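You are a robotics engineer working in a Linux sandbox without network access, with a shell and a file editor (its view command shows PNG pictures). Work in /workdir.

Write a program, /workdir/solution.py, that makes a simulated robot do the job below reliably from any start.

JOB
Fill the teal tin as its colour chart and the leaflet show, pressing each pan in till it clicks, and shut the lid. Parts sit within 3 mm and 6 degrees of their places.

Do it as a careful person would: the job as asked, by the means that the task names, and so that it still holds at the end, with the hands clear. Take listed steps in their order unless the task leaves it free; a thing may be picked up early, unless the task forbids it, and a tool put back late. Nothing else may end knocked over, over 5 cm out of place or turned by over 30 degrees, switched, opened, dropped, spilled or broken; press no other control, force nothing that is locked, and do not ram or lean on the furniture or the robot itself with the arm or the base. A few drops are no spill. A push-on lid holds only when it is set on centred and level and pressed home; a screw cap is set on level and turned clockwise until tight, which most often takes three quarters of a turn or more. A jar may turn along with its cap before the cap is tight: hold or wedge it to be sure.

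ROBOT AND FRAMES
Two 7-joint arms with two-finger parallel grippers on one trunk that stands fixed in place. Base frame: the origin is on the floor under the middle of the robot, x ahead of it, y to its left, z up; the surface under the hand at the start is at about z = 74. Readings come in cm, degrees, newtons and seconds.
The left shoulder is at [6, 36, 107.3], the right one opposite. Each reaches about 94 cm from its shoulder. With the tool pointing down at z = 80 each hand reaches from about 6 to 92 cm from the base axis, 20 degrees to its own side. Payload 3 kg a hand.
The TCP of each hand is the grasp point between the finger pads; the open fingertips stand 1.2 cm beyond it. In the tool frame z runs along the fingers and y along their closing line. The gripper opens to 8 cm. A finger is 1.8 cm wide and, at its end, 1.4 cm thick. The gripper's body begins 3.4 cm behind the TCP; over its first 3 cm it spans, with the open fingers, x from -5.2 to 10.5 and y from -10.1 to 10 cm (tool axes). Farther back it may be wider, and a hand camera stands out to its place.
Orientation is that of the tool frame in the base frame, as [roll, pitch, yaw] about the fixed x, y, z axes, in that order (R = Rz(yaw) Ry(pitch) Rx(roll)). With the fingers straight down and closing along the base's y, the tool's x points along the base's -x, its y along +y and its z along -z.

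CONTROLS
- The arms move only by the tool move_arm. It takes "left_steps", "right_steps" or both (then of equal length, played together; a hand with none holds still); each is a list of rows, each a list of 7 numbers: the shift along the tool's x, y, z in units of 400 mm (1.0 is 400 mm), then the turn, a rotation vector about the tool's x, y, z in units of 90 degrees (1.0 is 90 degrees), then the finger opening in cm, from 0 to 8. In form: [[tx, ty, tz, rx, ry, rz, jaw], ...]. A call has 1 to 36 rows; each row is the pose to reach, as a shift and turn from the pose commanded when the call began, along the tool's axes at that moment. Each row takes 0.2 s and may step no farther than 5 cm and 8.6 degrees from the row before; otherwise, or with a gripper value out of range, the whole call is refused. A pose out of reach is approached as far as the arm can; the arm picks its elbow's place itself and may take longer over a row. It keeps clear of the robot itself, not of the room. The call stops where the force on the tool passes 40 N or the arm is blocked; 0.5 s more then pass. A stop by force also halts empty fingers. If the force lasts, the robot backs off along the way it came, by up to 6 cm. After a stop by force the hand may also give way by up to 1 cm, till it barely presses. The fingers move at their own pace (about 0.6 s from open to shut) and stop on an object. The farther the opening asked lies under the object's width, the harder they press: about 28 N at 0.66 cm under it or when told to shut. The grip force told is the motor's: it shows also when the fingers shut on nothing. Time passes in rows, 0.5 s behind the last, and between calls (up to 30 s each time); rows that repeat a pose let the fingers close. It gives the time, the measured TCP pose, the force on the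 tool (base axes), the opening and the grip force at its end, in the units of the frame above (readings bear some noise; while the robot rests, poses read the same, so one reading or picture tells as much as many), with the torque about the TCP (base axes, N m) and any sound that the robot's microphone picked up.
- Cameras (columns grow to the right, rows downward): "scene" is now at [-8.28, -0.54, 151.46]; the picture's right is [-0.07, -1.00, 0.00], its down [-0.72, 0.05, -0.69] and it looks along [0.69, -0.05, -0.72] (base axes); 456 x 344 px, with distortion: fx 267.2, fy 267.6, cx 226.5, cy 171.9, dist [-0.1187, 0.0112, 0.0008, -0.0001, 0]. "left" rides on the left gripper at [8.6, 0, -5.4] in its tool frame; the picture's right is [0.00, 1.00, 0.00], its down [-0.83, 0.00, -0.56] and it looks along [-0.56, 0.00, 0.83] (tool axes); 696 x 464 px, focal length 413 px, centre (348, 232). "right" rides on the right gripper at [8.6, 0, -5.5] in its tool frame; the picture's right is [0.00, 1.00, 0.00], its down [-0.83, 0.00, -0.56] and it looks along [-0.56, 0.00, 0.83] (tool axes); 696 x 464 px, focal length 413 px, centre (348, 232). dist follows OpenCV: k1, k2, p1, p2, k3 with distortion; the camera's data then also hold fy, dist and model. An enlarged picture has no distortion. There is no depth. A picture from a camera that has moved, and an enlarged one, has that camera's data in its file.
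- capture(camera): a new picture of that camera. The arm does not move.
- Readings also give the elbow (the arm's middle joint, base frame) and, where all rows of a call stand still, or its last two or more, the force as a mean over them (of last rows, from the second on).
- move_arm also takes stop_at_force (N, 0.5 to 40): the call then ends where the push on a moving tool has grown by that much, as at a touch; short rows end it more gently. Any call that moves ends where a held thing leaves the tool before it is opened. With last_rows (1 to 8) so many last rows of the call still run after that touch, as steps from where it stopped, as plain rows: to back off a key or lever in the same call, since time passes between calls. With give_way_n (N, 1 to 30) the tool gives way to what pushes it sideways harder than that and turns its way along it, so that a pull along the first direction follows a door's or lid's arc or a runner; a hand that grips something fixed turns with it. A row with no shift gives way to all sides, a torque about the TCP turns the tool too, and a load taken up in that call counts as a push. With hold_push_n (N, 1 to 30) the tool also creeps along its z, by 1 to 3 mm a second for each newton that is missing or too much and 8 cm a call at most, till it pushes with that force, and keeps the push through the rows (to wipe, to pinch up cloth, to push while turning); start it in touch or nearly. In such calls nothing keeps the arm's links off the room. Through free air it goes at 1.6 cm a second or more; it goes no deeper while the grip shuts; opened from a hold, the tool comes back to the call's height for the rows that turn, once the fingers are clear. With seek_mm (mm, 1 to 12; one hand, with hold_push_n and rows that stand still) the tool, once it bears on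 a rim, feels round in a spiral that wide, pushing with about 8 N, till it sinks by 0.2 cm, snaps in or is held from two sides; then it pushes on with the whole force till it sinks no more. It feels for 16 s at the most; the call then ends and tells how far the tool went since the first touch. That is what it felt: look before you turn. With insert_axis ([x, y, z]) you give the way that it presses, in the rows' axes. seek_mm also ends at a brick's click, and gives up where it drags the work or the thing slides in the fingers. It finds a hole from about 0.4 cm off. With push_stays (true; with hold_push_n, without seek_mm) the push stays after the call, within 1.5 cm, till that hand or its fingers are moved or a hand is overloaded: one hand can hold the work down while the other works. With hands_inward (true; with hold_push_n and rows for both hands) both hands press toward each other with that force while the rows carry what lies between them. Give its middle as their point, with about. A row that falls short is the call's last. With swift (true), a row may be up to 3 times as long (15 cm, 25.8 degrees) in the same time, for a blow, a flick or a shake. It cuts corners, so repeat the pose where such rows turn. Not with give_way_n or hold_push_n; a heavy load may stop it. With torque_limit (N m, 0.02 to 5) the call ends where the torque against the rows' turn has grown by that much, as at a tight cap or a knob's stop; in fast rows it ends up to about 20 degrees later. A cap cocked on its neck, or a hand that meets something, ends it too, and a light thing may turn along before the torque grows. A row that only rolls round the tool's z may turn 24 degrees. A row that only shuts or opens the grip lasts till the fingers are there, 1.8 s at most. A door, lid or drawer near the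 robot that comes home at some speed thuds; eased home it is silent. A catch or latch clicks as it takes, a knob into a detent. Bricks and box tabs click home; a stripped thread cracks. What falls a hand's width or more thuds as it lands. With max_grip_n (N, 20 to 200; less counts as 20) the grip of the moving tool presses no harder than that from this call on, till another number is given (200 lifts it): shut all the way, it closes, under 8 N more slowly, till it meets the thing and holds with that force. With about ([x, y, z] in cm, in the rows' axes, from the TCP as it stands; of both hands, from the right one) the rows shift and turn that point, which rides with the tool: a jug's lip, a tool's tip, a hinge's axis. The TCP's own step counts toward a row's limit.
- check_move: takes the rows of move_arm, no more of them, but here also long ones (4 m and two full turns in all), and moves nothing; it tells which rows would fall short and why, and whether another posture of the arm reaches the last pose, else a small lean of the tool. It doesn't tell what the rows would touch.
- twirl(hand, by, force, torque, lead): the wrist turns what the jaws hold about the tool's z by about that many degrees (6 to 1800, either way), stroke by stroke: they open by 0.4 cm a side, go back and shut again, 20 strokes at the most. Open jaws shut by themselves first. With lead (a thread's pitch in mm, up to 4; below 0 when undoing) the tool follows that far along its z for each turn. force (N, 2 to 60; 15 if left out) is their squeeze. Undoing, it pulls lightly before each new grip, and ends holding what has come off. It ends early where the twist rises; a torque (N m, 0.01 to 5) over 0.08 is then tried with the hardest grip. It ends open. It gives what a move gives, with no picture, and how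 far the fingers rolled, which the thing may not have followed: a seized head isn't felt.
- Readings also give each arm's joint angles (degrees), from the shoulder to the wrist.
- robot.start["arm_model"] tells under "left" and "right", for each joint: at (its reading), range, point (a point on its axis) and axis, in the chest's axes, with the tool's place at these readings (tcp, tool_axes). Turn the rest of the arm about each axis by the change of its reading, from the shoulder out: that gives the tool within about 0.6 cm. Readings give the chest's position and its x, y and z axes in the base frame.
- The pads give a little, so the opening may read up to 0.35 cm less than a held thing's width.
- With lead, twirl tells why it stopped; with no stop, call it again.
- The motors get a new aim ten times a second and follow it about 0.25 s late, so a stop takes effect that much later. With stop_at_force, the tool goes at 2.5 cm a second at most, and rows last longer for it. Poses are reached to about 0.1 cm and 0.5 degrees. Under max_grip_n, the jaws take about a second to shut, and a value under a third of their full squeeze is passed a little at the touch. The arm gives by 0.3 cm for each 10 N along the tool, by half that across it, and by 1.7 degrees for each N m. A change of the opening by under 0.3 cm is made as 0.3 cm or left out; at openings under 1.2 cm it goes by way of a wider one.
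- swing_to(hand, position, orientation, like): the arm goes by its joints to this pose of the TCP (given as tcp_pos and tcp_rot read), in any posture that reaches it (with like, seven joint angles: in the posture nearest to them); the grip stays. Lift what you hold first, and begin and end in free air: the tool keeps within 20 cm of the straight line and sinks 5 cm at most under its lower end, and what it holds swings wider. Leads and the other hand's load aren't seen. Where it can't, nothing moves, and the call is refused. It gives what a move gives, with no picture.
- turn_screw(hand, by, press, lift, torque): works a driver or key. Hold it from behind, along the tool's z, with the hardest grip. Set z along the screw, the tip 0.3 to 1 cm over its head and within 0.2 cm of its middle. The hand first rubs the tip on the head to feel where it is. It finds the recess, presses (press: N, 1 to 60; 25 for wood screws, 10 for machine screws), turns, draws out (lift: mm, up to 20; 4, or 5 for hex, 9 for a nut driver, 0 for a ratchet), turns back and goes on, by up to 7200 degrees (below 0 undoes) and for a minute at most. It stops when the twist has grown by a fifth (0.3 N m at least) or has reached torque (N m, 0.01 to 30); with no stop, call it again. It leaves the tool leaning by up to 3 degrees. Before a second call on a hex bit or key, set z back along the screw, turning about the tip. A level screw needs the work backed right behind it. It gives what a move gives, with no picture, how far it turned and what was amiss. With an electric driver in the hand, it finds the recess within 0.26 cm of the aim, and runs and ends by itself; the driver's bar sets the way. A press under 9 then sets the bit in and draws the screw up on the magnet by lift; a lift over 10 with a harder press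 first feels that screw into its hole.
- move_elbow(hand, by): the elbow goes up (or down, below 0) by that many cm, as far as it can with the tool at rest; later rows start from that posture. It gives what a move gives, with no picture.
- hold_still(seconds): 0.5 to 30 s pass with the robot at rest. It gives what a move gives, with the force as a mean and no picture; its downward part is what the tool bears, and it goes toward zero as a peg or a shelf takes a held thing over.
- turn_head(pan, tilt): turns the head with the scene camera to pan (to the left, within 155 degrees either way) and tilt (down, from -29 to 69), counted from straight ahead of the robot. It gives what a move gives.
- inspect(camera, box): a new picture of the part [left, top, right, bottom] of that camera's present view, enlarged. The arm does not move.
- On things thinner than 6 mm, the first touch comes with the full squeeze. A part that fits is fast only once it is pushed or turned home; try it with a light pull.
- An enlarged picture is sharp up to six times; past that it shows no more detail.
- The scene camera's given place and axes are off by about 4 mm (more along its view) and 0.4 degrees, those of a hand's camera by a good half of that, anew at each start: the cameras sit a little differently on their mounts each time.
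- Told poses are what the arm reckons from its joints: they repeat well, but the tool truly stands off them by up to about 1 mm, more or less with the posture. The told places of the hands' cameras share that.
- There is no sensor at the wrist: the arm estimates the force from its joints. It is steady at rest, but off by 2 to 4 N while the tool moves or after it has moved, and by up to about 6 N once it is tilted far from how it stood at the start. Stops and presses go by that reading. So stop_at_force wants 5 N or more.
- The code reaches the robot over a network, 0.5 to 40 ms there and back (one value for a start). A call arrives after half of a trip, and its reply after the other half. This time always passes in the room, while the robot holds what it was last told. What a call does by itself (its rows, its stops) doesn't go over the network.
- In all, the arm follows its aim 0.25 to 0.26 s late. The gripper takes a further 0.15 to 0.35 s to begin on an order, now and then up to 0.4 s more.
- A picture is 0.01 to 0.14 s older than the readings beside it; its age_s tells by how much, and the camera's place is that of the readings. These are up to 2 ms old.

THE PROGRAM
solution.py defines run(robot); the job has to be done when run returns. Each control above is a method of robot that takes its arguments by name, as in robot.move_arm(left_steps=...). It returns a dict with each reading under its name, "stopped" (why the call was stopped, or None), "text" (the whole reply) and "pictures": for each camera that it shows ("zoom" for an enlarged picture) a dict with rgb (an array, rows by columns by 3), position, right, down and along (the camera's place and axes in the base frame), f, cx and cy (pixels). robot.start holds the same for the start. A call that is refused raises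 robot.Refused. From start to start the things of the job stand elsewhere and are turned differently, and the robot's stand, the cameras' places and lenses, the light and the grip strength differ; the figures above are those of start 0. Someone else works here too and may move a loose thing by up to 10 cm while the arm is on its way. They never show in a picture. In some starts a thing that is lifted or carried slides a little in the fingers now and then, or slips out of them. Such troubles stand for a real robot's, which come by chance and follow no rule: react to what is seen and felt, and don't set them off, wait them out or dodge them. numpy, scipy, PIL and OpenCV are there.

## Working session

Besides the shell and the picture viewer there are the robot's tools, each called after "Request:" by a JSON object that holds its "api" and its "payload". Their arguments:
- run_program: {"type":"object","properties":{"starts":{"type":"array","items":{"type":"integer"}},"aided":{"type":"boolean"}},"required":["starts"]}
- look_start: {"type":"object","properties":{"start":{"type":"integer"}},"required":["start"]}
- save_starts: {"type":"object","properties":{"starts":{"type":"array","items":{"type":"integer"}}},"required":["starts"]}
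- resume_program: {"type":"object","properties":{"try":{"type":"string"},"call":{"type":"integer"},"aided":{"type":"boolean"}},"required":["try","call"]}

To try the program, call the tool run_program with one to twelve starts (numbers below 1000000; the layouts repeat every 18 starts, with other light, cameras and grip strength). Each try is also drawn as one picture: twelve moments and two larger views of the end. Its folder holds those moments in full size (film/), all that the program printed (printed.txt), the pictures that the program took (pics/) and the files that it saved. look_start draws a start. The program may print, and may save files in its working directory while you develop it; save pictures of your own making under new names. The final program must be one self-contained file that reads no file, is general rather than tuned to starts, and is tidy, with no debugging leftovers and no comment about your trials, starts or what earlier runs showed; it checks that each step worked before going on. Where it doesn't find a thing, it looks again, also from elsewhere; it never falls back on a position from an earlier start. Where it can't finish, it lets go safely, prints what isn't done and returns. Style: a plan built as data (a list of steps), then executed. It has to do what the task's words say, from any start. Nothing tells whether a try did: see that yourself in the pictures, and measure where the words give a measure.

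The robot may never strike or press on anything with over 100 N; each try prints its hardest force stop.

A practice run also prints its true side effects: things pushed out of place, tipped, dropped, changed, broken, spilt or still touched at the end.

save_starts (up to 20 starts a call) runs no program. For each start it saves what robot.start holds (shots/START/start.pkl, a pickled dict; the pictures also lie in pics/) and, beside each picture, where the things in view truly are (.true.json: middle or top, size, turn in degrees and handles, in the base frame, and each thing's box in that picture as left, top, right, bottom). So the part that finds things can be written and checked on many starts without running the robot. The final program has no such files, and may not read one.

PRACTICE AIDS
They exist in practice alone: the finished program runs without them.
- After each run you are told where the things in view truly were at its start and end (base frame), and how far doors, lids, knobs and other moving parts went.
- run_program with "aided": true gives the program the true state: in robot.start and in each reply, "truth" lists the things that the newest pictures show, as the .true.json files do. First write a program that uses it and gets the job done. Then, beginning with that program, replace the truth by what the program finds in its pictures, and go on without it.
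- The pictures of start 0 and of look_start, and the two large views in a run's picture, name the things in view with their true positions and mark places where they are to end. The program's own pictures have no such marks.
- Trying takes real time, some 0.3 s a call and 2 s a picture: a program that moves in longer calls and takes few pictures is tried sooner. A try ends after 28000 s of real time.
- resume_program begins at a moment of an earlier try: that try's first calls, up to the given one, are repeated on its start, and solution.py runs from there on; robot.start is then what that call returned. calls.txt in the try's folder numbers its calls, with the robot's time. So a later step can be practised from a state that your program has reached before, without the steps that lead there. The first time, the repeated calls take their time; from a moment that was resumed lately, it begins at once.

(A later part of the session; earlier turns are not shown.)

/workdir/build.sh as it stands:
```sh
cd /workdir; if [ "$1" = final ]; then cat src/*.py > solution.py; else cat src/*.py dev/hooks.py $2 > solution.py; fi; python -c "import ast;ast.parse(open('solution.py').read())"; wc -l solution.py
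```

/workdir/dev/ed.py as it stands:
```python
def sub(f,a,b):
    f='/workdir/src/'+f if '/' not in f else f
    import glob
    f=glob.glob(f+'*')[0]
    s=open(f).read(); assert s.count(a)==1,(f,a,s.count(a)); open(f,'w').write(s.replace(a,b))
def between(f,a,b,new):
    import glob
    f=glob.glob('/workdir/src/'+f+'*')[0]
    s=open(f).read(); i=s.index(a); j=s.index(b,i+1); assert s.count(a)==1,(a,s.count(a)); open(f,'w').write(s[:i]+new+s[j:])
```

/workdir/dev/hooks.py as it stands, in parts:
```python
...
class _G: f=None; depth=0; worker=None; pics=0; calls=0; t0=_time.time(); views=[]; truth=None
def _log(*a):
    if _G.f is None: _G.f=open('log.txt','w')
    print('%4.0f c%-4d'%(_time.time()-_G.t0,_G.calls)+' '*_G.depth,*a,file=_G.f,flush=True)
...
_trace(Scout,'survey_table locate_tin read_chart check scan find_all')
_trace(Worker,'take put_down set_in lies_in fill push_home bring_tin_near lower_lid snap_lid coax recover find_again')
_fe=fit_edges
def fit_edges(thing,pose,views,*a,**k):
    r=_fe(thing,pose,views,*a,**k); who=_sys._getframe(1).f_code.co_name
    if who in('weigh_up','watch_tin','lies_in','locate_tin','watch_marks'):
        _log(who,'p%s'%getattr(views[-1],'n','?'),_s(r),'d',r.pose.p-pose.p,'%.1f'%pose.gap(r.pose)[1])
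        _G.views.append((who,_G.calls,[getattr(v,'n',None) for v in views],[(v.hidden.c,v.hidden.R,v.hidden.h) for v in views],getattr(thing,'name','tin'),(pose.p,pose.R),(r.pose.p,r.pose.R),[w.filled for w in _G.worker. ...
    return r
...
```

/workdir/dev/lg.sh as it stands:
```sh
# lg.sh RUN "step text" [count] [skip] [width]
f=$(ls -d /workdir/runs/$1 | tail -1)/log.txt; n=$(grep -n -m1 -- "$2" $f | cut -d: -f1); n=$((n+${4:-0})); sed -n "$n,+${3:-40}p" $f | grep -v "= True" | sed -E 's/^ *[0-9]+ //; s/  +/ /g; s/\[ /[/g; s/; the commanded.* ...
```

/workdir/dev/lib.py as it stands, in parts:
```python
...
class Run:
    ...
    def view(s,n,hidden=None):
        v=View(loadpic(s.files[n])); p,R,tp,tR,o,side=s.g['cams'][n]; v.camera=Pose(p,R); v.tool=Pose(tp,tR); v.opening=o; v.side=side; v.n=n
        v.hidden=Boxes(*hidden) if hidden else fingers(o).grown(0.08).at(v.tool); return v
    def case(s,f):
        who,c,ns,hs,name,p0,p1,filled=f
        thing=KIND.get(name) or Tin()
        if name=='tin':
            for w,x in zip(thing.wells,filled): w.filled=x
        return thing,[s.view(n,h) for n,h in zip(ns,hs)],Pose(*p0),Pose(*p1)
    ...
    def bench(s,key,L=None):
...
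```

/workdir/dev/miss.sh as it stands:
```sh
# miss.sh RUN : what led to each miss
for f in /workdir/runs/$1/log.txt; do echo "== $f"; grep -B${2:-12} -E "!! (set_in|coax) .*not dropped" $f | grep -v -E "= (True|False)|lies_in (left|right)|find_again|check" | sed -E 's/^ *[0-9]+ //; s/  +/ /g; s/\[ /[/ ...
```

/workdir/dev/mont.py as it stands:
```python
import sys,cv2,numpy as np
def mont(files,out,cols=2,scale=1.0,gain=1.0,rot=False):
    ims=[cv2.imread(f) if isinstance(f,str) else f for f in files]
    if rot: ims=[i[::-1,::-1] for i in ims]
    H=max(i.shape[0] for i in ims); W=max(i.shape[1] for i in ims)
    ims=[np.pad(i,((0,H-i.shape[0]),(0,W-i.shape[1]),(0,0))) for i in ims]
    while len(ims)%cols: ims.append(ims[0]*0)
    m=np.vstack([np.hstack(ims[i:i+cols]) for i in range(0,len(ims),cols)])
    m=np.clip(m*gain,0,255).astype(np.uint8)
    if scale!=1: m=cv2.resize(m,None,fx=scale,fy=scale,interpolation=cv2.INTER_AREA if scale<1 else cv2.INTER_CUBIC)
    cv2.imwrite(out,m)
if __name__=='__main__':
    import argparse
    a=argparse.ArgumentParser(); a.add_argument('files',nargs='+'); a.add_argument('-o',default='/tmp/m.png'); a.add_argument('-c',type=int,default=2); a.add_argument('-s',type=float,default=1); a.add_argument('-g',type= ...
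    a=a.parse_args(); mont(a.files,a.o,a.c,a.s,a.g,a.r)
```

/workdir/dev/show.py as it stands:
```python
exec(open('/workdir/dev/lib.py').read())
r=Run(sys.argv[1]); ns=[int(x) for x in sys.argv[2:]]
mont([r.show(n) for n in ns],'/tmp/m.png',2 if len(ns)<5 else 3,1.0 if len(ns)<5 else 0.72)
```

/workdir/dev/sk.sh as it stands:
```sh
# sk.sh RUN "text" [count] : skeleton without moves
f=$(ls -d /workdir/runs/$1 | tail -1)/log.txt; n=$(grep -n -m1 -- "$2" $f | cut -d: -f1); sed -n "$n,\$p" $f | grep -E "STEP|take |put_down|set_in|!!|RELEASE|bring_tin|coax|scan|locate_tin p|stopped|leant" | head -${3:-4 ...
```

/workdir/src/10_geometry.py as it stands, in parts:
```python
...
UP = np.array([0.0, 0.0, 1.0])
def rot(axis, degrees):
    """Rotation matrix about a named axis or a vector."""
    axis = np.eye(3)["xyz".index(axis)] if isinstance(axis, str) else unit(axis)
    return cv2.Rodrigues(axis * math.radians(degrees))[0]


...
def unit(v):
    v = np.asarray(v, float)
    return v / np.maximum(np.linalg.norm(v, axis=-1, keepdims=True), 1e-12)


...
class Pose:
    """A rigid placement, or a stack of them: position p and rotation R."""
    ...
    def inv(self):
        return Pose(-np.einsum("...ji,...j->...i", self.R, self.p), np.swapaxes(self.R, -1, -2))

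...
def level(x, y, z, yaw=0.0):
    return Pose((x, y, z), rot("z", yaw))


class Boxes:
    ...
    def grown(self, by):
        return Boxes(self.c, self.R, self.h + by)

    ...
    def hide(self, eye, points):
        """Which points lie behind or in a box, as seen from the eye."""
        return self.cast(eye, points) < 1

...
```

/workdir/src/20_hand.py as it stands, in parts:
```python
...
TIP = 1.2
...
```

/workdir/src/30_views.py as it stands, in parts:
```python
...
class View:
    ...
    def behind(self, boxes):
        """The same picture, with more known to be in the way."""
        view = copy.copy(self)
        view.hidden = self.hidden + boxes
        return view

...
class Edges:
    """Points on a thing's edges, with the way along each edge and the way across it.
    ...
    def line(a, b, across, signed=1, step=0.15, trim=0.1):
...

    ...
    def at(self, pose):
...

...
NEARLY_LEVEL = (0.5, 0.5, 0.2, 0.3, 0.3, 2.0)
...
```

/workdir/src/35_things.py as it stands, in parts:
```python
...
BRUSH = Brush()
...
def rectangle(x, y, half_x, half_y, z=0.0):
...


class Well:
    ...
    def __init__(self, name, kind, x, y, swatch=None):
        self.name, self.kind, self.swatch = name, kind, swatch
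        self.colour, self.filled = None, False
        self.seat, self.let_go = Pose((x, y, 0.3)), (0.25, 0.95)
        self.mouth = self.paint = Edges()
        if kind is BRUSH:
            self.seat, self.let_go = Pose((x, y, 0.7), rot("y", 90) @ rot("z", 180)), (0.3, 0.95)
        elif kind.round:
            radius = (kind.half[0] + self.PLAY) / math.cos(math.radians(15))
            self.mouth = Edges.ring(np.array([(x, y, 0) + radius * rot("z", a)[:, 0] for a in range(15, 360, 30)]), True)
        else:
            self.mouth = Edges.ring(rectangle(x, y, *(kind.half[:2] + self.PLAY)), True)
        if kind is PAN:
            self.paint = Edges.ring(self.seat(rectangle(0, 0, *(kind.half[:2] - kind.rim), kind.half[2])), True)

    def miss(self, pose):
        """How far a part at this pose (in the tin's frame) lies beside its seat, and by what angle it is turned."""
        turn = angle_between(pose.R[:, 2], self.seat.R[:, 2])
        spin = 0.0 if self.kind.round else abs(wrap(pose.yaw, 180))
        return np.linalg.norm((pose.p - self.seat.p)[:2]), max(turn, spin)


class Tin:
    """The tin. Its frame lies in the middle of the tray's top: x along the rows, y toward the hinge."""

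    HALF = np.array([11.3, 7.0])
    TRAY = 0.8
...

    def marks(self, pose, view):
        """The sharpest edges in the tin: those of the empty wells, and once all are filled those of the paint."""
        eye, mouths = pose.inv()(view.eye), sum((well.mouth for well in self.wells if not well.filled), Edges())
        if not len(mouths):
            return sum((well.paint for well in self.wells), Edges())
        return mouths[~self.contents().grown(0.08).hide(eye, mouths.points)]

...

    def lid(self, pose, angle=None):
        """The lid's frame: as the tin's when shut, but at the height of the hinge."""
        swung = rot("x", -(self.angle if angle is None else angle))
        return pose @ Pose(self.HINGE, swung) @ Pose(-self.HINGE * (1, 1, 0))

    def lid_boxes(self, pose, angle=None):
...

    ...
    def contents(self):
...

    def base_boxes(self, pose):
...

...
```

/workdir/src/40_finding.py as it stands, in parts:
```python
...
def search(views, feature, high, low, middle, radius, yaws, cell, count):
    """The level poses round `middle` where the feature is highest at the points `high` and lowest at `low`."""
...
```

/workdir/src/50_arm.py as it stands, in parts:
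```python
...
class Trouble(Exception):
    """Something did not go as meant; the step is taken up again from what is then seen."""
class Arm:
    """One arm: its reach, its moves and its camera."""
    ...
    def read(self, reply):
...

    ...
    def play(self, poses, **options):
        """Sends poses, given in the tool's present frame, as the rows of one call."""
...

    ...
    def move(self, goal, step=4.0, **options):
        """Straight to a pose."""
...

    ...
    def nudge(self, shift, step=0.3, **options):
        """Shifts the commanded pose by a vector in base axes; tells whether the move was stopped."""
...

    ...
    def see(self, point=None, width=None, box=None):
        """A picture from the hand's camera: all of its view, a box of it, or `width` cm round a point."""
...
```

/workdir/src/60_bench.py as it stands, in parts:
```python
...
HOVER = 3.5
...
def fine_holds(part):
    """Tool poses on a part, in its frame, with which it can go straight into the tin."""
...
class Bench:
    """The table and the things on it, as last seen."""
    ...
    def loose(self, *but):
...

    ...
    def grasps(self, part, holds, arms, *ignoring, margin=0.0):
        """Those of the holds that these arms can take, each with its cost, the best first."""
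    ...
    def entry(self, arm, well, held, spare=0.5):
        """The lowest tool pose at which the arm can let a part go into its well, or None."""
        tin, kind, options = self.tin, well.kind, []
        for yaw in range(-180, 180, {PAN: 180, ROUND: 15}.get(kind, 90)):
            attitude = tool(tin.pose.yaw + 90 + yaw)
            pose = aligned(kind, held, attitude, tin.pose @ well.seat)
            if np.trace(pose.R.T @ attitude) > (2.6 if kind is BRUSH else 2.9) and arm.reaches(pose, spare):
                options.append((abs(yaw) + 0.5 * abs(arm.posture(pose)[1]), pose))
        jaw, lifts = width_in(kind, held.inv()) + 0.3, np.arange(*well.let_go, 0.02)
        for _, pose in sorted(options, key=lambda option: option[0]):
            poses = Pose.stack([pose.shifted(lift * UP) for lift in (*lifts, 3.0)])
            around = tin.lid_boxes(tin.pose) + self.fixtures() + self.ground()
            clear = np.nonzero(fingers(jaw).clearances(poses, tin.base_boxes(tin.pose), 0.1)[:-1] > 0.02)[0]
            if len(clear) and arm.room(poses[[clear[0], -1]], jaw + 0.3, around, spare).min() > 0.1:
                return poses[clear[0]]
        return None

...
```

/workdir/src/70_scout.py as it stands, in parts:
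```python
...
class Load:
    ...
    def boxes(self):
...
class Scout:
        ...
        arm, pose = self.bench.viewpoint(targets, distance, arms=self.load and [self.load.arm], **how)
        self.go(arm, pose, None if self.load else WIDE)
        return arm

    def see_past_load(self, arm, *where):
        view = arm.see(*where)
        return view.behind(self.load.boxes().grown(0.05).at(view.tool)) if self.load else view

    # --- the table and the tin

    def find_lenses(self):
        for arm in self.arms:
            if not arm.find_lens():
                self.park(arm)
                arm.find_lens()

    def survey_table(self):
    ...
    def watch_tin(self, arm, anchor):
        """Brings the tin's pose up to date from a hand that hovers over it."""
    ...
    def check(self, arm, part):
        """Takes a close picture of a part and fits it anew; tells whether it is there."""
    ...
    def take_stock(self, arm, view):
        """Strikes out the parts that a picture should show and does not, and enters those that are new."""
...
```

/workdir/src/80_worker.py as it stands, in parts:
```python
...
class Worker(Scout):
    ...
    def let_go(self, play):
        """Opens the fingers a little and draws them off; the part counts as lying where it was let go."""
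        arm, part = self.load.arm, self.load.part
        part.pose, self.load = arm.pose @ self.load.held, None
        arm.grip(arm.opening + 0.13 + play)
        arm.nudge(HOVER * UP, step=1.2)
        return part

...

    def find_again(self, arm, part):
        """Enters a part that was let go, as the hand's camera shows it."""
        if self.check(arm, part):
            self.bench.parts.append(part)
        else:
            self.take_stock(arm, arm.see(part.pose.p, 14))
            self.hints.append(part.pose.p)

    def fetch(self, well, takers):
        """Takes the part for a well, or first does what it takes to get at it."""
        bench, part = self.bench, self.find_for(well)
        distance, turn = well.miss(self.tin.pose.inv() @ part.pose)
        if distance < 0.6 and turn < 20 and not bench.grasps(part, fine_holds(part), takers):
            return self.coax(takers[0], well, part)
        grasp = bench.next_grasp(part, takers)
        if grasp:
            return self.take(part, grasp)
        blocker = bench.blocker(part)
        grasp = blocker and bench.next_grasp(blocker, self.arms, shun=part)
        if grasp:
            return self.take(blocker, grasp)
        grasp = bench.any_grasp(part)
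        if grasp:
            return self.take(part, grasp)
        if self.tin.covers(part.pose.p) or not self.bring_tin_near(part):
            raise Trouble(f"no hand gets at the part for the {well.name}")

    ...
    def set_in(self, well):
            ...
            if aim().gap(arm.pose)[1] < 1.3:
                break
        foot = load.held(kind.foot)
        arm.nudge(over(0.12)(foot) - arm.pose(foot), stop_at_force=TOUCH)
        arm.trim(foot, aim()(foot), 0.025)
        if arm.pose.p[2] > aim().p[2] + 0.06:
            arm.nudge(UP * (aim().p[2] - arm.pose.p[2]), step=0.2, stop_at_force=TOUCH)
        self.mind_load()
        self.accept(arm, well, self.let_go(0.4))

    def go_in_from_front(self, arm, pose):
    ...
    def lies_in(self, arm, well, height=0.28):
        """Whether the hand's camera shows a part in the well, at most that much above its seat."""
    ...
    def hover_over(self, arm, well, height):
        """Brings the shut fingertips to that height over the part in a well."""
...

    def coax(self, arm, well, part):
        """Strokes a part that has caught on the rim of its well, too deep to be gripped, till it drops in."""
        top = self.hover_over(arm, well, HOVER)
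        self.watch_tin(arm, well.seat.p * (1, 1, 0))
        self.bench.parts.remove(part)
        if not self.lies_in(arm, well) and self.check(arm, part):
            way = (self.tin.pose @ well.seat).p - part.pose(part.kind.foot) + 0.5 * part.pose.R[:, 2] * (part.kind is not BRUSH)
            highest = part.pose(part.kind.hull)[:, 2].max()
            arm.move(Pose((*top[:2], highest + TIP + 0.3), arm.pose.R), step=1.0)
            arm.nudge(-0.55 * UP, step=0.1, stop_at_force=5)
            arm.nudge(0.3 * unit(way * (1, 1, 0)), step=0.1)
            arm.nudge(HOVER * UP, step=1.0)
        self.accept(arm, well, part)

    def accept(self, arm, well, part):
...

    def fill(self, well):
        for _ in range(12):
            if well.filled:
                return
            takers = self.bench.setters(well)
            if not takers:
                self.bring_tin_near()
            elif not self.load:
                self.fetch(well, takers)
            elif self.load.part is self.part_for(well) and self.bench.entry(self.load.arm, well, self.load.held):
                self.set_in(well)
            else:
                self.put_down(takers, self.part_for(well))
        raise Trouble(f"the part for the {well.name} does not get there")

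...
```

```bash
cd /workdir && sh dev/sk.sh '018_start38' 'bring the tin' 120 140
```

```text
c50 #### STEP bring the tin within reach
c50 bring_tin_near
c64 locate_tin p64 ([71.46 -19.82 74.8 ] y-175.6 t0.2) s0.99 n2594) d [-0. 0. -0.] 0.1
c64 #### STEP set in the back row, pan 1
c64 take pan([73.75 19.26 75.42] y16.8 t0.0)[1.03 0.87 0.16] G(left ([0. 0. 0.8] y180.0 t0.0) 4.7)
c74 put_down [right] pan([73.87 19.19 77.96] y16.5 t0.7)[0.91 0.78 0.24]
c78 RELEASE back row, pan 1 [7.77 -18.27 -0.7 ] yaw -36.5 tilt 0.6 held [-0.21 -0.03 0.91]
c81 take pan([71.58 -4.87 74.88] y-31.3 t0.0)[1. 0.83 0.17] G(right ([0. 0. 1.2] y-90.0 t0.0) 3.5)
c91 set_in back row, pan 1
c102 RELEASE back row, pan 1 [-0.02 0.01 -0.22] yaw -0.2 tilt 0.3 held [-0.08 -0.04 1.26]
c105 #### STEP press in the back row, pan 1
c112 #### STEP set in the back row, pan 2
c112 take pan([67.71 -51.65 75.22] y35.4 t12.4)[1.02 0.54 0.23] G(right ([0. 0. 1.2] y90.0 t0.0) 3.5)
c119 set_in back row, pan 2
c132 RELEASE back row, pan 2 [-0.02 0. -0.02] yaw -0.6 tilt 0.3 held [-0.06 -0.02 1.58]
c135 #### STEP press in the back row, pan 2
c141 #### STEP set in the back row, pan 3
c141 take pan([65.99 9.88 75.52] y-6.3 t0.0)[0.83 0.24 0.24] G(right ([0. 0. 1.2] y-90.0 t0.0) 3.5)
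c150 set_in back row, pan 3
c151 . r 17 [70.52 -5.18 79.35] [179.9 -0.4 -173.9] F [-0. -1. 1.] o 0.0 stopped in row 13 (right hand): the held thing left the tool
c151 !! set_in the right hand was stopped in row 13 (right hand): the held thing left the tool
c151 !! fill the right hand was stopped in row 13 (right hand): the held thing left the tool
c159 locate_tin p159 ([71.54 -19.68 74.82] y-175.8 t0.2) s1.00 n2362) d [-0. -0.01 0.02] 0.1
c159 scan [70.52 -5.18 75.02] 0
c168 take pan([69.36 -1.95 74.78] y-88.6 t0.0)[0.82 0.22 0.22] G(right ([0. 0. 1.2] y-90.0 t0.0) 3.5)
c175 set_in back row, pan 3
c186 RELEASE back row, pan 3 [0.07 -0.01 0.38] yaw 0.2 tilt 0.3 held [-0.06 -0.02 1.21]
c189 #### STEP press in the back row, pan 3
c194 #### STEP set in the back row, pan 4
c194 take pan([84.39 19.75 75.24] y62.0 t22.0)[0.99 0.53 0.72] G(left ([-0.16 0. 1.14] y-0.0 t7.8) 4.7)
c205 put_down [right] pan([84.38 19.8 77.87] y62.6 t22.3)[0.93 0.61 0.75]
c208 RELEASE back row, pan 4 [0.13 -18.23 -0.75] yaw 53.3 tilt 0.5 held [-0.03 -0.03 1.16]
c211 take pan([71.56 -4.86 74.9 ] y57.7 t0.0)[0.91 0.56 0.7 ] G(right ([0. 0. 1.2] y-90.0 t0.0) 3.5)
c222 set_in back row, pan 4
c237 RELEASE back row, pan 4 [-0.04 0. 0.35] yaw 0.2 tilt 0.4 held [-0.04 -0.04 1.2 ]
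c240 #### STEP press in the back row, pan 4
c245 #### STEP set in the back row, pan 5
c245 take pan([70.11 -46.05 75.45] y52.5 t0.0)[0.43 0.27 0.62] G(right ([-0. -0. 0.8] y180.0 t0.0) 4.7)
c253 put_down [right] pan([70.15 -45.89 77.94] y52.9 t0.4)[0.41 0.26 0.57]
c257 RELEASE back row, pan 5 [2.7 23.42 -0.16] yaw -43.9 tilt 0.2 held [-0.15 0.03 0.83]
c260 take pan([69.44 -46.88 75.47] y-39.4 t0.0)[0.38 0.22 0.57] G(right ([0. 0. 1.2] y-90.0 t0.0) 3.5)
c268 set_in back row, pan 5
c280 RELEASE back row, pan 5 [-0.02 0.07 0.14] yaw 0.2 tilt 0.3 held [-0.01 -0.02 1.39]
c283 #### STEP press in the back row, pan 5
c288 #### STEP set in the back row, pan 6
c288 take pan([78.85 18.83 75.42] y16.0 t0.0)[0.22 0.34 0.8 ] G(left ([0. 0. 0.8] y90.0 t0.0) 3.5)
c299 put_down [right] pan([78.92 18.9 77.96] y16.0 t0.2)[0.3 0.38 0.76]
c302 RELEASE back row, pan 6 [-5.17 -18.25 -0.69] yaw 53.3 tilt 0.2 held [0. -0.01 0.82]
c305 take pan([71.47 -4.89 74.88] y57.8 t0.0)[0.22 0.33 0.77] G(right ([0. 0. 1.2] y-90.0 t0.0) 3.5)
c315 set_in back row, pan 6
c327 RELEASE back row, pan 6 [0.02 0. 0.2 ] yaw -0.5 tilt 0.5 held [-0.04 -0.04 1.37]
c331 !! set_in the pan has not dropped into its place
c331 !! fill the pan has not dropped into its place
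c332 coax right back row, pan 6 pan([68.21 -23.46 75.28] y-175.3 t0.0)[0.29 0.38 0.8 ]
c337 #### STEP press in the back row, pan 6
c342 #### STEP set in the front row, pan 1
c342 take pan([80.24 13.81 75.4 ] y80.8 t0.0)[0.15 0.61 0.66] G(left ([-0. -0. 0.8] y90.0 t0.0) 3.5)
c352 put_down [right] pan([80.38 13.81 77.91] y79.5 t0.2)[0.22 0.43 0.46]
c355 RELEASE front row, pan 1 [8.65 -11.25 -0.7 ] yaw 52.3 tilt 0.4 held [-0.05 0. 0.88]
c358 take pan([71.51 -4.86 74.86] y57.1 t0.0)[0.17 0.57 0.6 ] G(right ([0. 0. 1.2] y-90.0 t0.0) 3.5)
c368 set_in front row, pan 1
c384 RELEASE front row, pan 1 [-0.01 -0.02 -0.13] yaw -0.1 tilt 0.1 held [-0.11 -0.01 1.23]
c388 !! set_in the pan has not dropped into its place
c388 !! fill the pan has not dropped into its place
c389 take pan([81.21 -15.29 75.39] y-177.5 t7.4)[0.23 0.63 0.67] G(right ([0. 0. 1.45] y90.0 t0.0) 3.5)
c398 set_in front row, pan 1
c399 . r 17 [81.27 -15.48 79.64] [177.3 6.5 -109.6] F [1. -2. -0.] o 0.0 stopped in row 6 (right hand): the held thing left the tool
c399 !! set_in the right hand was stopped in row 6 (right hand): the held thing left the tool
c399 !! fill the right hand was stopped in row 6 (right hand): the held thing left the tool
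c407 locate_tin p407 ([72.17 -19.64 74.76] y-175.7 t0.2) s0.95 n1751) d [-0.01 0. -0.04] 0.1
c407 scan [81.27 -15.48 74.96] 0
c416 take pan([81.14 -15.5 75.31] y5.4 t0.0)[0.14 0.6 0.64] G(right ([0. 0. 1.2] y-90.0 t0.0) 3.5)
c424 set_in front row, pan 1
c438 RELEASE front row, pan 1 [0.02 0.02 -0.17] yaw -0.8 tilt 0.9 held [0.01 -0.04 1.13]
c441 #### STEP press in the front row, pan 1
c448 #### STEP set in the front row, pan 2
c448 take pan([68.23 16.07 75.48] y-86.3 t0.0)[0.31 0.59 0.24] G(left ([0. -0. 0.8] y-90.0 t0.0) 3.5)
c458 put_down [right] pan([68.29 16.03 77.95] y-85.8 t0.4)[0.28 0.43 0.27]
c462 RELEASE front row, pan 2 [9.17 -23.44 -0.13] yaw 60.3 tilt 0.2 held [-0.08 -0.01 0.83]
c465 take pan([67.53 7.06 75.46] y-115.0 t0.0)[0.28 0.53 0.23] G(right ([0. 0. 1.2] y90.0 t0.0) 3.5)
c476 set_in front row, pan 2
c493 RELEASE front row, pan 2 [-0.09 0.04 0.32] yaw 0.1 tilt 0.3 held [-0.09 -0.02 1.26]
c496 #### STEP press in the front row, pan 2
c502 #### STEP set in the front row, pan 3
c502 bring_tin_near pan([81.1 -36.32 75.45] y74.8 t0.0)[0.92 0.75 0.45]
c518 locate_tin p518 ([69.51 -17.61 74.81] y164.3 t0.3) s0.96 n1410) d [-0.01 -0.03 -0.03] 0.2
c518 take pan([81.1 -36.32 75.45] y74.8 t0.0)[0.92 0.75 0.45] G(right ([-0.35 -0.22 1.47] y-105.9 t15.6) 4.6)
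c527 set_in front row, pan 3
c541 RELEASE front row, pan 3 [-0.03 0. -0.12] yaw 0.0 tilt 0.3 held [-0.21 0.07 1.63]
c544 #### STEP press in the front row, pan 3
c549 #### STEP set in the front row, pan 4
c549 take pan([76.19 2.81 75.4 ] y93.8 t0.0)[0.46 0.29 0.21] G(right ([0. 0.17 0.78] y90.0 t12.0) 3.5)
c557 put_down [right] pan([76.29 2.76 78.02] y93.9 t0.3)[0.39 0.26 0.22]
c560 RELEASE front row, pan 4 [-1.44 -10.51 -0.7 ] yaw -50.5 tilt 0.7 held [-0.16 -0.05 0.9 ]
c563 take pan([75.55 -4.85 74.87] y114.2 t0.0)[0.46 0.28 0.2 ] G(right ([0. 0. 1.2] y90.0 t0.0) 3.5)
c570 set_in front row, pan 4
c582 RELEASE front row, pan 4 [0.01 -0.01 0.36] yaw 0.1 tilt 0.2 held [-0.07 -0.02 1.22]
c585 #### STEP press in the front row, pan 4
c590 #### STEP set in the front row, pan 5
c590 take pan([84.16 -1.44 75.04] y94.9 t28.9)[0.55 0.58 0.63] G(right ([0.44 0.59 1.48] y115.2 t26.6) 4.8)
c597 put_down [right] pan([84.69 -1.02 77.82] y112.9 t9.5)[0.54 0.57 0.62]
c600 RELEASE front row, pan 5 [-3.96 -10.14 -0.73] yaw -51.0 tilt 0.1 held [-0.56 0.05 1.78]
c603 take pan([75.32 -5.15 74.86] y114.0 t0.0)[0.56 0.58 0.64] G(right ([0. 0. 1.2] y90.0 t0.0) 3.5)
c610 set_in front row, pan 5
c622 RELEASE front row, pan 5 [-0.04 -0.05 0.29] yaw 0.3 tilt 0.5 held [-0.06 -0.02 1.23]
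c625 #### STEP press in the front row, pan 5
c630 #### STEP set in the front row, pan 6
c630 take pan([83.01 7.89 75.4 ] y-28.8 t0.0)[0.19 0.19 0.21] G(left ([-0.17 0. 0.78] y180.0 t12.0) 4.7)
c635 !! take the pan is not where it was
c635 !! fill the pan is not where it was
c636 scan [83.01 7.89 75.04] 0
c643 take pan([82.93 8.53 75.44] y-27.5 t0.0)[0.2 0.2 0.21] G(left ([-0.17 -0. 0.78] y180.0 t12.0) 4.7)
c650 put_down [left right] pan([83.03 8.47 78. ] y-27.3 t0.3)[0.23 0.24 0.25]
c654 RELEASE front row, pan 6 [-5.79 -12.16 -0.7 ] yaw -44.2 tilt 0.4 held [-0.1 0. 0.83]
c657 take pan([75.43 -2.78 74.89] y-60.1 t0.0)[0.22 0.23 0.24] G(right ([0. 0. 1.2] y-90.0 t0.0) 3.5)
c669 put_down [right left] pan([75.49 -2.91 77.38] y-59.9 t0.2)[0.21 0.22 0.24]
c672 RELEASE front row, pan 6 [-5.96 -12.17 -0.61] yaw -48.1 tilt 0.5 held [-0.05 -0.03 1.17]
c675 take pan([75.56 -2.92 74.87] y-64.2 t0.0)[0.18 0.18 0.2 ] G(right ([0. 0. 1.2] y-90.0 t0.0) 3.5)
c682 set_in front row, pan 6
c695 RELEASE front row, pan 6 [0. 0.03 0.37] yaw 0.4 tilt 0.2 held [-0.04 -0.02 1.21]
```

```bash
cd /workdir && cp -r src src_bak2 && cat > dev/exp3.py <<'EOF'
exec(open('/workdir/dev/lib.py').read())
import collections
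from multiprocessing import Pool
old_marks=Tin.marks
def new_marks(self,pose,view):
    eye=pose.inv()(view.eye)
    mouths=sum((w.mouth for w in self.wells if not w.filled),Edges())
    paint=sum((w.paint for w in self.wells if w.filled),Edges())
    if len(mouths): mouths=mouths[~self.contents().grown(0.08).hide(eye,mouths.points)]
    return mouths+paint
def job(d):
    out=[]
    try: r=Run(d.split('/')[-1])
    except Exception: return out
    for i,f in enumerate(r.fits):
        if f[0]!='watch_tin' or (i and r.fits[i-1][0]=='watch_tin'): continue
        t,vs,p0,p1=r.case(f); res=[]
        for m in (old_marks,new_marks):
            Tin.marks=m
            fit=fit_edges(t,level(*p1.p[:2],74.8,p1.yaw),vs,(0.5,0.25,0.1,0.05),NEARLY_LEVEL)
            res+= [fit.pose.p[2]-74.8,fit.score,fit.pose.tilt,fit.spread[2]]
        out.append((d.split('/')[-1],sum(f[7]),res))
    return out
ds=sorted(sum((glob.glob('/workdir/runs/'+p) for p in ('014_*','016_*','017_*','018_*')),[]))
with Pool(4) as p: R=sum(p.map(job,ds),[])
S=collections.defaultdict(list)
for d,n,res in R: S[n].append(res)
for n in sorted(S): a=np.array(S[n]); print(n,len(a),'old z %.3f sd %.3f s %.2f | new z %.3f sd %.3f s %.2f min %.2f'%(a[:,0].mean(),a[:,0].std(),a[:,1].mean(),a[:,4].mean(),a[:,4].std(),a[:,5].mean(),a[:,5].min()), 'spread',a[:,[3,7]].mean(0))
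for d in ds:
    d=d.split('/')[-1]; print(d); print(' old',np.array([r[2][0] for r in R if r[0]==d]).round(2)); print(' new',np.array([r[2][4] for r in R if r[0]==d]).round(2))
EOF
nproc; time python dev/exp3.py
```

```text
2multiprocessing.pool.RemoteTraceback: 
"""
Traceback (most recent call last):
  File "/workdir/dev/exp3.py", line 17, in job
    t,vs,p0,p1=r.case(f); res=[]
               ~~~~~~^^^
  File "<string>", line 63, in case
  File "<string>", line 56, in view
KeyError: 54
"""

The above exception was the direct cause of the following exception:

Traceback (most recent call last):
  File "/workdir/dev/exp3.py", line 25, in <module>
    with Pool(4) as p: R=sum(p.map(job,ds),[])
                             ~~~~~^^^^^^^^
KeyError: 54

real	0m8.262s
user	0m15.344s
sys	0m0.338s
```

```bash
cd /workdir && sed -i "s/('014_\*','016_\*','017_\*','018_\*')/('013_*','017_*','018_*')/; s/        t,vs,p0,p1=r.case(f); res=\[\]/        res=[]\n        try: t,vs,p0,p1=r.case(f)\n        except KeyError: continue/; s/Pool(4)/Pool(2)/" dev/exp3.py && time OMP_NUM_THREADS=1 python dev/exp3.py
```

```text
0 17 old z -0.018 sd 0.072 s 0.98 | new z -0.018 sd 0.072 s 0.98 min 0.95 spread [0.007 0.007]
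1 9 old z -0.027 sd 0.090 s 0.99 | new z -0.025 sd 0.090 s 0.97 min 0.97 spread [0.005 0.005]
2 9 old z -0.025 sd 0.072 s 0.98 | new z -0.021 sd 0.072 s 0.96 min 0.93 spread [0.003 0.004]
3 8 old z -0.000 sd 0.039 s 0.99 | new z 0.014 sd 0.040 s 0.97 min 0.96 spread [0.003 0.003]
4 8 old z -0.005 sd 0.033 s 0.98 | new z 0.018 sd 0.033 s 0.97 min 0.96 spread [0.004 0.004]
5 9 old z -0.006 sd 0.029 s 0.97 | new z 0.025 sd 0.031 s 0.96 min 0.92 spread [0.005 0.004]
6 8 old z 0.039 sd 0.036 s 0.96 | new z 0.048 sd 0.037 s 0.95 min 0.91 spread [0.008 0.006]
7 7 old z -0.013 sd 0.043 s 0.98 | new z 0.014 sd 0.044 s 0.95 min 0.91 spread [0.006 0.004]
8 8 old z -0.012 sd 0.028 s 0.99 | new z 0.023 sd 0.030 s 0.96 min 0.94 spread [0.006 0.004]
9 13 old z -0.040 sd 0.038 s 0.99 | new z 0.005 sd 0.038 s 0.96 min 0.94 spread [0.009 0.003]
10 7 old z -0.007 sd 0.057 s 0.98 | new z 0.028 sd 0.057 s 0.95 min 0.94 spread [0.007 0.003]
11 9 old z -0.001 sd 0.045 s 0.97 | new z 0.014 sd 0.050 s 0.96 min 0.94 spread [0.026 0.003]
12 16 old z 0.047 sd 0.148 s 0.80 | new z 0.016 sd 0.062 s 0.91 min 0.82 spread [0.062 0.006]
13 14 old z 0.009 sd 0.271 s 0.81 | new z 0.069 sd 0.040 s 0.92 min 0.87 spread [0.046 0.007]
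14 7 old z 0.032 sd 0.038 s 0.91 | new z 0.032 sd 0.038 s 0.91 min 0.65 spread [0.004 0.004]
013_start0
 old [-0.06  0.02 -0.02  0.   -0.03 -0.04  0.06 -0.1  -0.01 -0.11 -0.11 -0.07 -0.05 -0.05 -0.09 -0.07 -0.1  -0.04]
 new [-0.06  0.02 -0.01  0.02 -0.01 -0.01  0.08 -0.08  0.02 -0.07 -0.07 -0.02 -0.04 -0.04 -0.03 -0.02 -0.01 -0.04]
013_start1
 old [-0.05 -0.05 -0.03 -0.03 -0.02 -0.03  0.   -0.03 -0.03 -0.06 -0.05 -0.07 -0.08 -0.07 -0.03 -0.03  0.02 -0.    0.07  0.01]
 new [-0.05 -0.05 -0.02 -0.02  0.   -0.01  0.   -0.   -0.01 -0.    0.01 -0.01 -0.02 -0.01 -0.    0.01  0.02  0.07  0.06  0.01]
013_start20
 old [-0.05  0.08  0.07  0.04  0.08  0.05  0.04]
 new [-0.05  0.08  0.07  0.04  0.1   0.07  0.08]
013_start21
 old [-0.05 -0.24 -0.26 -0.22]
 new [-0.05 -0.24 -0.26 -0.21]
017_start38
 old []
 new []
017_start39
 old [0.01 0.06 0.01 0.03 0.02 0.01 0.02 0.06 0.01 0.05 0.04 0.07 0.05 0.05 0.07 0.03 0.09]
 new [0.01 0.06 0.01 0.03 0.03 0.04 0.05 0.07 0.05 0.08 0.08 0.1  0.09 0.12 0.08 0.16 0.09]
017_start41
 old [-0.04]
 new [-0.04]
018_start38
 old [ 0.03  0.09  0.03  0.01  0.02  0.02 -0.   -0.01  0.07  0.09  0.05 -0.01  0.   -0.01  0.06  0.04 -0.07  0.04  0.02 -0.45 -0.43  0.09  0.31  0.4   0.36 -0.46]
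 new [0.03 0.09 0.03 0.02 0.03 0.05 0.02 0.02 0.08 0.09 0.06 0.05 0.04 0.07 0.08 0.07 0.1  0.12 0.09 0.05 0.08 0.07 0.06 0.07 0.02 0.06]
018_start41
 old [-0.03 -0.04  0.01 -0.   -0.02 -0.01  0.02 -0.03 -0.01 -0.04 -0.04 -0.03 -0.01 -0.    0.02  0.09  0.03]
 new [-0.03 -0.04  0.01  0.   -0.01  0.01  0.05 -0.    0.03 -0.   -0.01  0.01  0.03  0.03  0.06  0.05  0.03]
018_start48
 old [-0.05 -0.01 -0.05 -0.05 -0.06 -0.07 -0.05  0.02 -0.01 -0.05 -0.03 -0.05 -0.01 -0.08  0.46  0.11  0.09  0.32  0.11 -0.05 -0.08]
 new [-0.05 -0.01 -0.05 -0.05 -0.05 -0.04 -0.02  0.01  0.01 -0.02 -0.   -0.02 -0.04 -0.02 -0.04 -0.05 -0.03 -0.05 -0.02 -0.   -0.05]
018_start51
 old [ 0.03 -0.01  0.    0.   -0.01  0.01 -0.    0.05 -0.   -0.    0.01  0.03  0.06  0.    0.12  0.02  0.07  0.04]
 new [ 0.03 -0.01  0.    0.01  0.    0.03  0.03  0.05  0.03  0.03  0.04  0.06  0.06  0.08  0.13  0.02  0.07  0.04]
real	0m10.039s
user	0m18.144s
sys	0m0.289s
```

```bash
cd /workdir && python dev/show.py '018_start51' 651 657 658 659 && sh dev/lg.sh '018_start51' 'RELEASE brush' 30
```

```text
c654 RELEASE brush [0.02 -0.01 1.32] yaw -89.7 tilt 90.0 held [0.14 -0.04 1.07]
c655 . r 3 [76.25 -15.79 77.25] [-179.9 2. 97.7] F [1. 2. 0.] o 1.38
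c656 . r 5 [76.17 -15.77 80.62] [-179.8 2.1 97.7] F [0. 4. 0.] o 1.34
c656 lies_in right brush
c657 lies_in p657 ([75.99 -15.57 75.72] y-81.6 t89.3) s0.40 n178) d [-0.11 0.12 0.1 ] 1.7
c657 = False
c657 find_again right brush([76.1 -15.68 76.14] y-171.9 t90.0)
c657 check right brush([76.1 -15.68 76.14] y-171.9 t90.0)
c658 check p658 ([76.05 -15.4 76.43] y-171.8 t90.0) s0.25 n178) d [-0.05 0.27 0.29] 6.7
c658 = False
c659 !! set_in the brush has not dropped into its place
c659 !! fill the brush has not dropped into its place
c659 recover
c660 . r 5 [76.2 -15.79 83.65] [-179.8 2.1 97.7] F [0. 2. 1.] o 1.34
c660 fill brush
c660 find_all
c660 scan [76.1 -15.68 75.02] 0
c661 . r 17 [72.79 -16.62 99.55] [-174.8 -8.9 169.6] F [0. 1. 1.] o 7.97
c662 . r 5 [71.61 -17. 99.51] [180. -14.4 -163.8] F [-1. 2. 0.] o 7.97
c667 check right brush([76.64 -15.83 75.91] y7.1 t90.0)
c668 check p668 ([76.61 -15.84 75.92] y7.1 t90.0) s0.92 n186) d [-0.03 -0.01 0.01] 0.1
c668 coax right brush brush([76.61 -15.84 75.92] y7.1 t90.0)
c669 . r 17 [76.08 -15.64 91.99] [179.8 -0.1 -82.4] F [-1. 1. 1.] o 0.0
c670 . r move_elbow [76.06 -15.62 92.03] [179.8 0. -82.3] F [0. 2. 2.] o 0.0
c671 . r 4 [76.25 -15.74 80.67] [-179.7 -0.2 -82.4] F [-0. 2. 2.] o 0.0
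c672 . r move_elbow [76.25 -15.73 80.68] [-179.7 -0.2 -82.4] F [-0. 2. 1.] o 0.0
c673 . r 3 [76.24 -15.73 80.67] [-179.7 -0.2 -82.4] F [-0. 2. 1.] o 0.0
c674 watch_tin p674 ([76.41 -15.66 74.88] y96.9 t0.4) s0.65 n796) d [0.31 0.03 0.06] 0.9
c674 watch_tin p674 ([76.41 -15.65 74.87] y97.0 t0.3) s0.65 n797) d [0.36 -0.25 0.05] 0.8
c674 watch_tin p674 ([76.36 -15.7 74.84] y97.8 t0.5) s0.43 n799) d [0.23 0.29 0.02] 0.5
```

View /tmp/m.png

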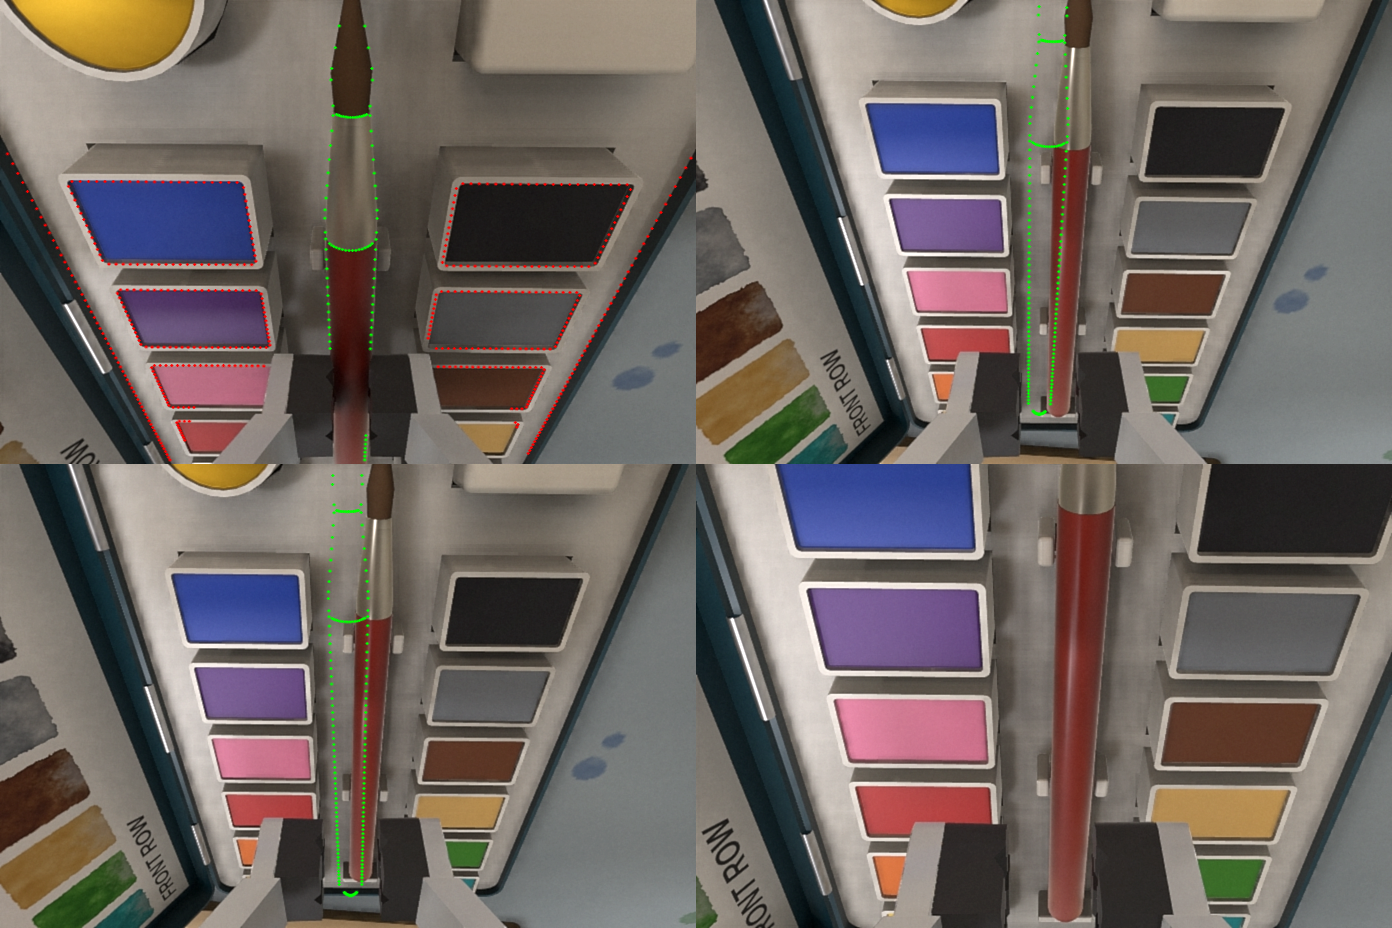

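```bash
cd /workdir && cat > dev/rel.py <<'EOF'
import re,glob,sys,numpy as np
np.set_printoptions(precision=2,suppress=True,linewidth=200)
rows=[]
for d in sorted(sum((glob.glob('/workdir/runs/'+p) for p in sys.argv[1:]),[])):
    L=open(d+'/log.txt').read().split('\n'); tin=None; mv=[]
    for i,l in enumerate(L):
        m=re.search(r'(watch_marks|watch_tin) p\d+ Fit\(\(\[(.*?)\]',l)
        if m: tin=np.array(m[2].split(),float)
        m=re.search(r'\. \w \w+ \[(.*?)\] \[(.*?)\] F \[(.*?)\]',l)
        if m: mv.append([np.array(x.split(),float) for x in m.groups()])
        m=re.search(r'RELEASE (.*?) \[(.*?)\]',l)
        if m and np.abs(np.array(m[2].split(),float)[:2]).max()<0.6:
            nxt=[x for x in L[i:i+8] if 'lies_in p' in x]
            F=[np.array(re.search(r'F \[(.*?)\]',x)[1].split(),float) for x in L[i+1:i+4] if ' F [' in x]
            if nxt:
                dd=np.array(re.search(r' d \[(.*?)\]',nxt[0])[1].split(),float)
                rows.append((mv[-1][0][2]-1.2-tin[2]-1.1,mv[-1][2][2]-mv[-4][2][2],np.linalg.norm(dd[:2]),m[1],d.split('/')[-1],float(m[2].split()[2])))
rows=[r for r in rows if r[0]>-0.1 and not r[3].endswith('pan 1') and 'pan ' in r[3] or r[3]=='brush']
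for lo,hi in((-1,0),(0,.03),(.03,.06),(.06,.09),(.09,.12),(.12,.2),(.2,1)):
    a=[r for r in rows if lo<=r[0]<hi]
    if a: print(lo,hi,len(a),'dF',np.array([r[1] for r in a]).astype(int),'\n   d',np.array([r[2] for r in a]))
EOF
python dev/rel.py '013_*' '014_*' '016_*' '017_*' '018_*'
```

```text
Traceback (most recent call last):
  File "/workdir/dev/rel.py", line 5, in <module>
    L=open(d+'/log.txt').read().split('\n'); tin=None; mv=[]
      ~~~~^^^^^^^^^^^^^^
FileNotFoundError: [Errno 2] No such file or directory: '/workdir/runs/016_start21/log.txt'
```

```bash
cd /workdir && python dev/rel.py '013_*' '017_*' '018_*'
```

```text
-1 0 1 dF [1] 
   d [0.04]
0 0.03 4 dF [1 0 0 0] 
   d [0.04 0.02 0.03 0.02]
0.03 0.06 27 dF [ 0  0  0  0  3  0 -1  0  0  0 -1 -1 -1  2  0 -2  0 -1  2 -1  2  1  2 -1  0 -1  2] 
   d [0.02 0.02 0.02 0.04 0.01 0.04 0.01 0.04 0.04 0.06 0.03 0.05 0.08 0.03 0.01 0.05 0.16 0.06 0.02 0.04 0.06 0.06 0.02 0.01 0.04 0.04 0.01]
0.06 0.09 25 dF [-1  1  2 -1  0  0  4  2 -1  0 -1  1  1  1  2  4  2 -2  0  1  0  1  0 -2 -2] 
   d [0.03 0.08 0.03 0.   0.02 0.02 0.22 0.18 0.09 0.02 0.04 0.11 0.05 0.06 0.05 0.16 0.06 0.06 0.05 0.01 0.02 0.07 0.15 0.04 0.16]
0.09 0.12 1 dF [0] 
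   d [0.04]
0.12 0.2 1 dF [0] 
   d [0.06]
```

```bash
cd /workdir && cat > /tmp/e1.py <<'EOF'
exec(open('/workdir/dev/ed.py').read())
between('35','    def marks(self, pose, view):','    def lid(self, pose, angle=None):','''    def mouths(self, eye):
        edges = sum((well.mouth for well in self.wells if not well.filled), Edges())
        return edges[~self.contents().grown(0.08).hide(eye, edges.points)]

    def paints(self):
        return sum((well.paint for well in self.wells if well.filled), Edges())

    def marks(self, pose, view):
        """The edges to steer by: those of the empty wells, and once all are filled those of the paint."""
        return self.mouths(pose.inv()(view.eye)) or self.paints()

    def edges(self, pose, view):
        eye, corners, edges = pose.inv()(view.eye), rectangle(0, 0, *(self.HALF - self.WALL)), Edges()
        for a, b in zip(corners, np.roll(corners, -1, 0)):
            inward = unit(np.cross(UP, b - a))
            height = UP * self.RIM * ((eye - a) @ inward < 0)
            edges += Edges.line(a + height, b + height, inward, step=0.25, trim=1.5)
        edges = edges[~self.contents().grown(0.08).hide(eye, edges.points)] + self.mouths(eye) + self.paints()
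        return edges[~self.lid_boxes(Pose()).grown(0.08).hide(eye, edges.points)]

''')
sub('35',"Pose((x, y, 0.3)), (0.25, 0.95)","Pose((x, y, 0.3)), (0.25, 1.1)")
sub('35','''rot("z", 180)), (0.3, 0.95)''','''rot("z", 180)), (0.3, 1.15)''')
sub('35','''        return np.linalg.norm((pose.p - self.seat.p)[:2]), max(turn, spin)
''','''        return np.linalg.norm((pose.p - self.seat.p)[:2]), max(turn, spin)

    def catches(self, pose):
        """Whether a part at this pose (in the tin's frame) lies in this well or on its rim."""
        distance, turn = self.miss(pose)
        return distance < 0.6 and turn < 20
''')
sub('60',"tin.base_boxes(tin.pose), 0.1)[:-1] > 0.02)[0]","tin.base_boxes(tin.pose), 0.2)[:-1] > 0.11)[0]")
between('70','    def see_past_load(self, arm, *where):','    # --- the table and the tin','''    def see_past_parts(self, arm, *where):
        """A picture in which the loose parts and the one in the hand count as being in the way."""
        view = arm.see(*where).behind(self.bench.loose().grown(0.1))
        return view.behind(self.load.boxes().grown(0.05).at(view.tool)) if self.load else view

''')
s=open('/workdir/src/70_scout.py').read().replace('see_past_load','see_past_parts'); open('/workdir/src/70_scout.py','w').write(s)
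sub('80','''        distance, turn = well.miss(self.tin.pose.inv() @ part.pose)
        if distance < 0.6 and turn < 20 and not bench.grasps(part, fine_holds(part), takers):
            return self.coax(takers[0], well, part)
''','''        if well.catches(self.tin.pose.inv() @ part.pose) and not bench.grasps(part, fine_holds(part), takers):
            self.hover_over(takers[0], well, HOVER)
            self.watch_tin(takers[0], well.seat.p * (1, 1, 0))
            return self.settle(takers[0], well, part)
''')
sub('80',"        self.accept(arm, well, self.let_go(0.4))\n","        self.settle(arm, well, self.let_go(0.4))\n")
between('80','    def coax(self, arm, well, part):','    def fill(self, well):','''    def stroke(self, arm, well, part):
        """Wipes a part that has caught on the rim of its well inward and round, with shut fingers and a light push."""
        top = self.hover_over(arm, well, HOVER)
        inward = (top - part.pose(part.kind.foot) + 0.5 * part.pose.R[:, 2]) * (1, 1, 0)
        arm.move(Pose((*top[:2], part.pose(part.kind.hull)[:, 2].max() + TIP + 0.1), arm.pose.R), step=1.0)
        way = [(0, 0, 0)] * 4 + [share * inward for share in (0.25, 0.5, 0.75, 1)]
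        way += [inward + 0.12 * rot("z", turn) @ unit(inward) for turn in range(0, 361, 45)] + [inward]
        arm.play([Pose(np.array(shift) @ arm.pose.R) for shift in way], hold_push_n=6)
        arm.nudge(HOVER * UP, step=1.0)
        self.watch_tin(arm, well.seat.p * (1, 1, 0))

    def settle(self, arm, well, part):
        """Counts a well as filled once its part shows in it, and helps a part in that has caught on the rim."""
        for strokes_left in (2, 1, 0):
            if self.lies_in(arm, well):
                self.bench.parts.remove(part)
                well.filled = True
                return
            if not (strokes_left and part.kind is not BRUSH and self.check(arm, part)
                    and well.catches(self.tin.pose.inv() @ part.pose)):
                break
            self.stroke(arm, well, part)
        self.find_again(arm, part)
        raise Trouble(f"the {part.kind.name} has not dropped into its place")

''')
sub('80','''        part.pose, self.load = arm.pose @ self.load.held, None
''','''        part.pose, self.load = arm.pose @ self.load.held, None
        self.bench.parts.append(part)
''')
between('80','    def find_again(self, arm, part):','    def fetch(self, well, takers):','''    def find_again(self, arm, part):
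        """Enters a part that was let go as the hand's camera shows it."""
        if not self.check(arm, part):
            self.bench.parts.remove(part)
            self.take_stock(arm, arm.see(part.pose.p, 14))
            self.hints.append(part.pose.p)

''')
EOF
python /tmp/e1.py && sed -i 's/snap_lid coax recover/snap_lid stroke settle recover/' dev/hooks.py && sed -i 's/(set_in|coax)/(settle)/' dev/miss.sh && sed -i 's/|coax|/|stroke|/' dev/sk.sh && cat > dev/misaim.py <<'EOF'

# ---- deliberate mis-aim of first releases
_rng=np.random.default_rng(int(abs(_time.time()))%1000); _seen=set(); _trim=Arm.trim
def _trim2(self,point,goal,within):
    w=[w for w in _G.worker.tin.wells if not w.filled][0]
    if w.name not in _seen and w.kind is not BRUSH:
        _seen.add(w.name); a=_rng.uniform(0,360); off=_rng.uniform(0.14,0.3)*rot('z',a)[:,0]
        _log('MISAIM',off@_G.worker.tin.pose.R); goal=goal+off; _G.high=True
    return _trim(self,point,goal,within)
Arm.trim=_trim2
_en=Bench.entry
def _en2(self,arm,well,held,spare=0.5):
    well.let_go=(0.62,1.15); return _en(self,arm,well,held,spare)
Bench.entry=_en2
EOF
sh build.sh dev dev/misaim.py
```

```text
2277 solution.py
```

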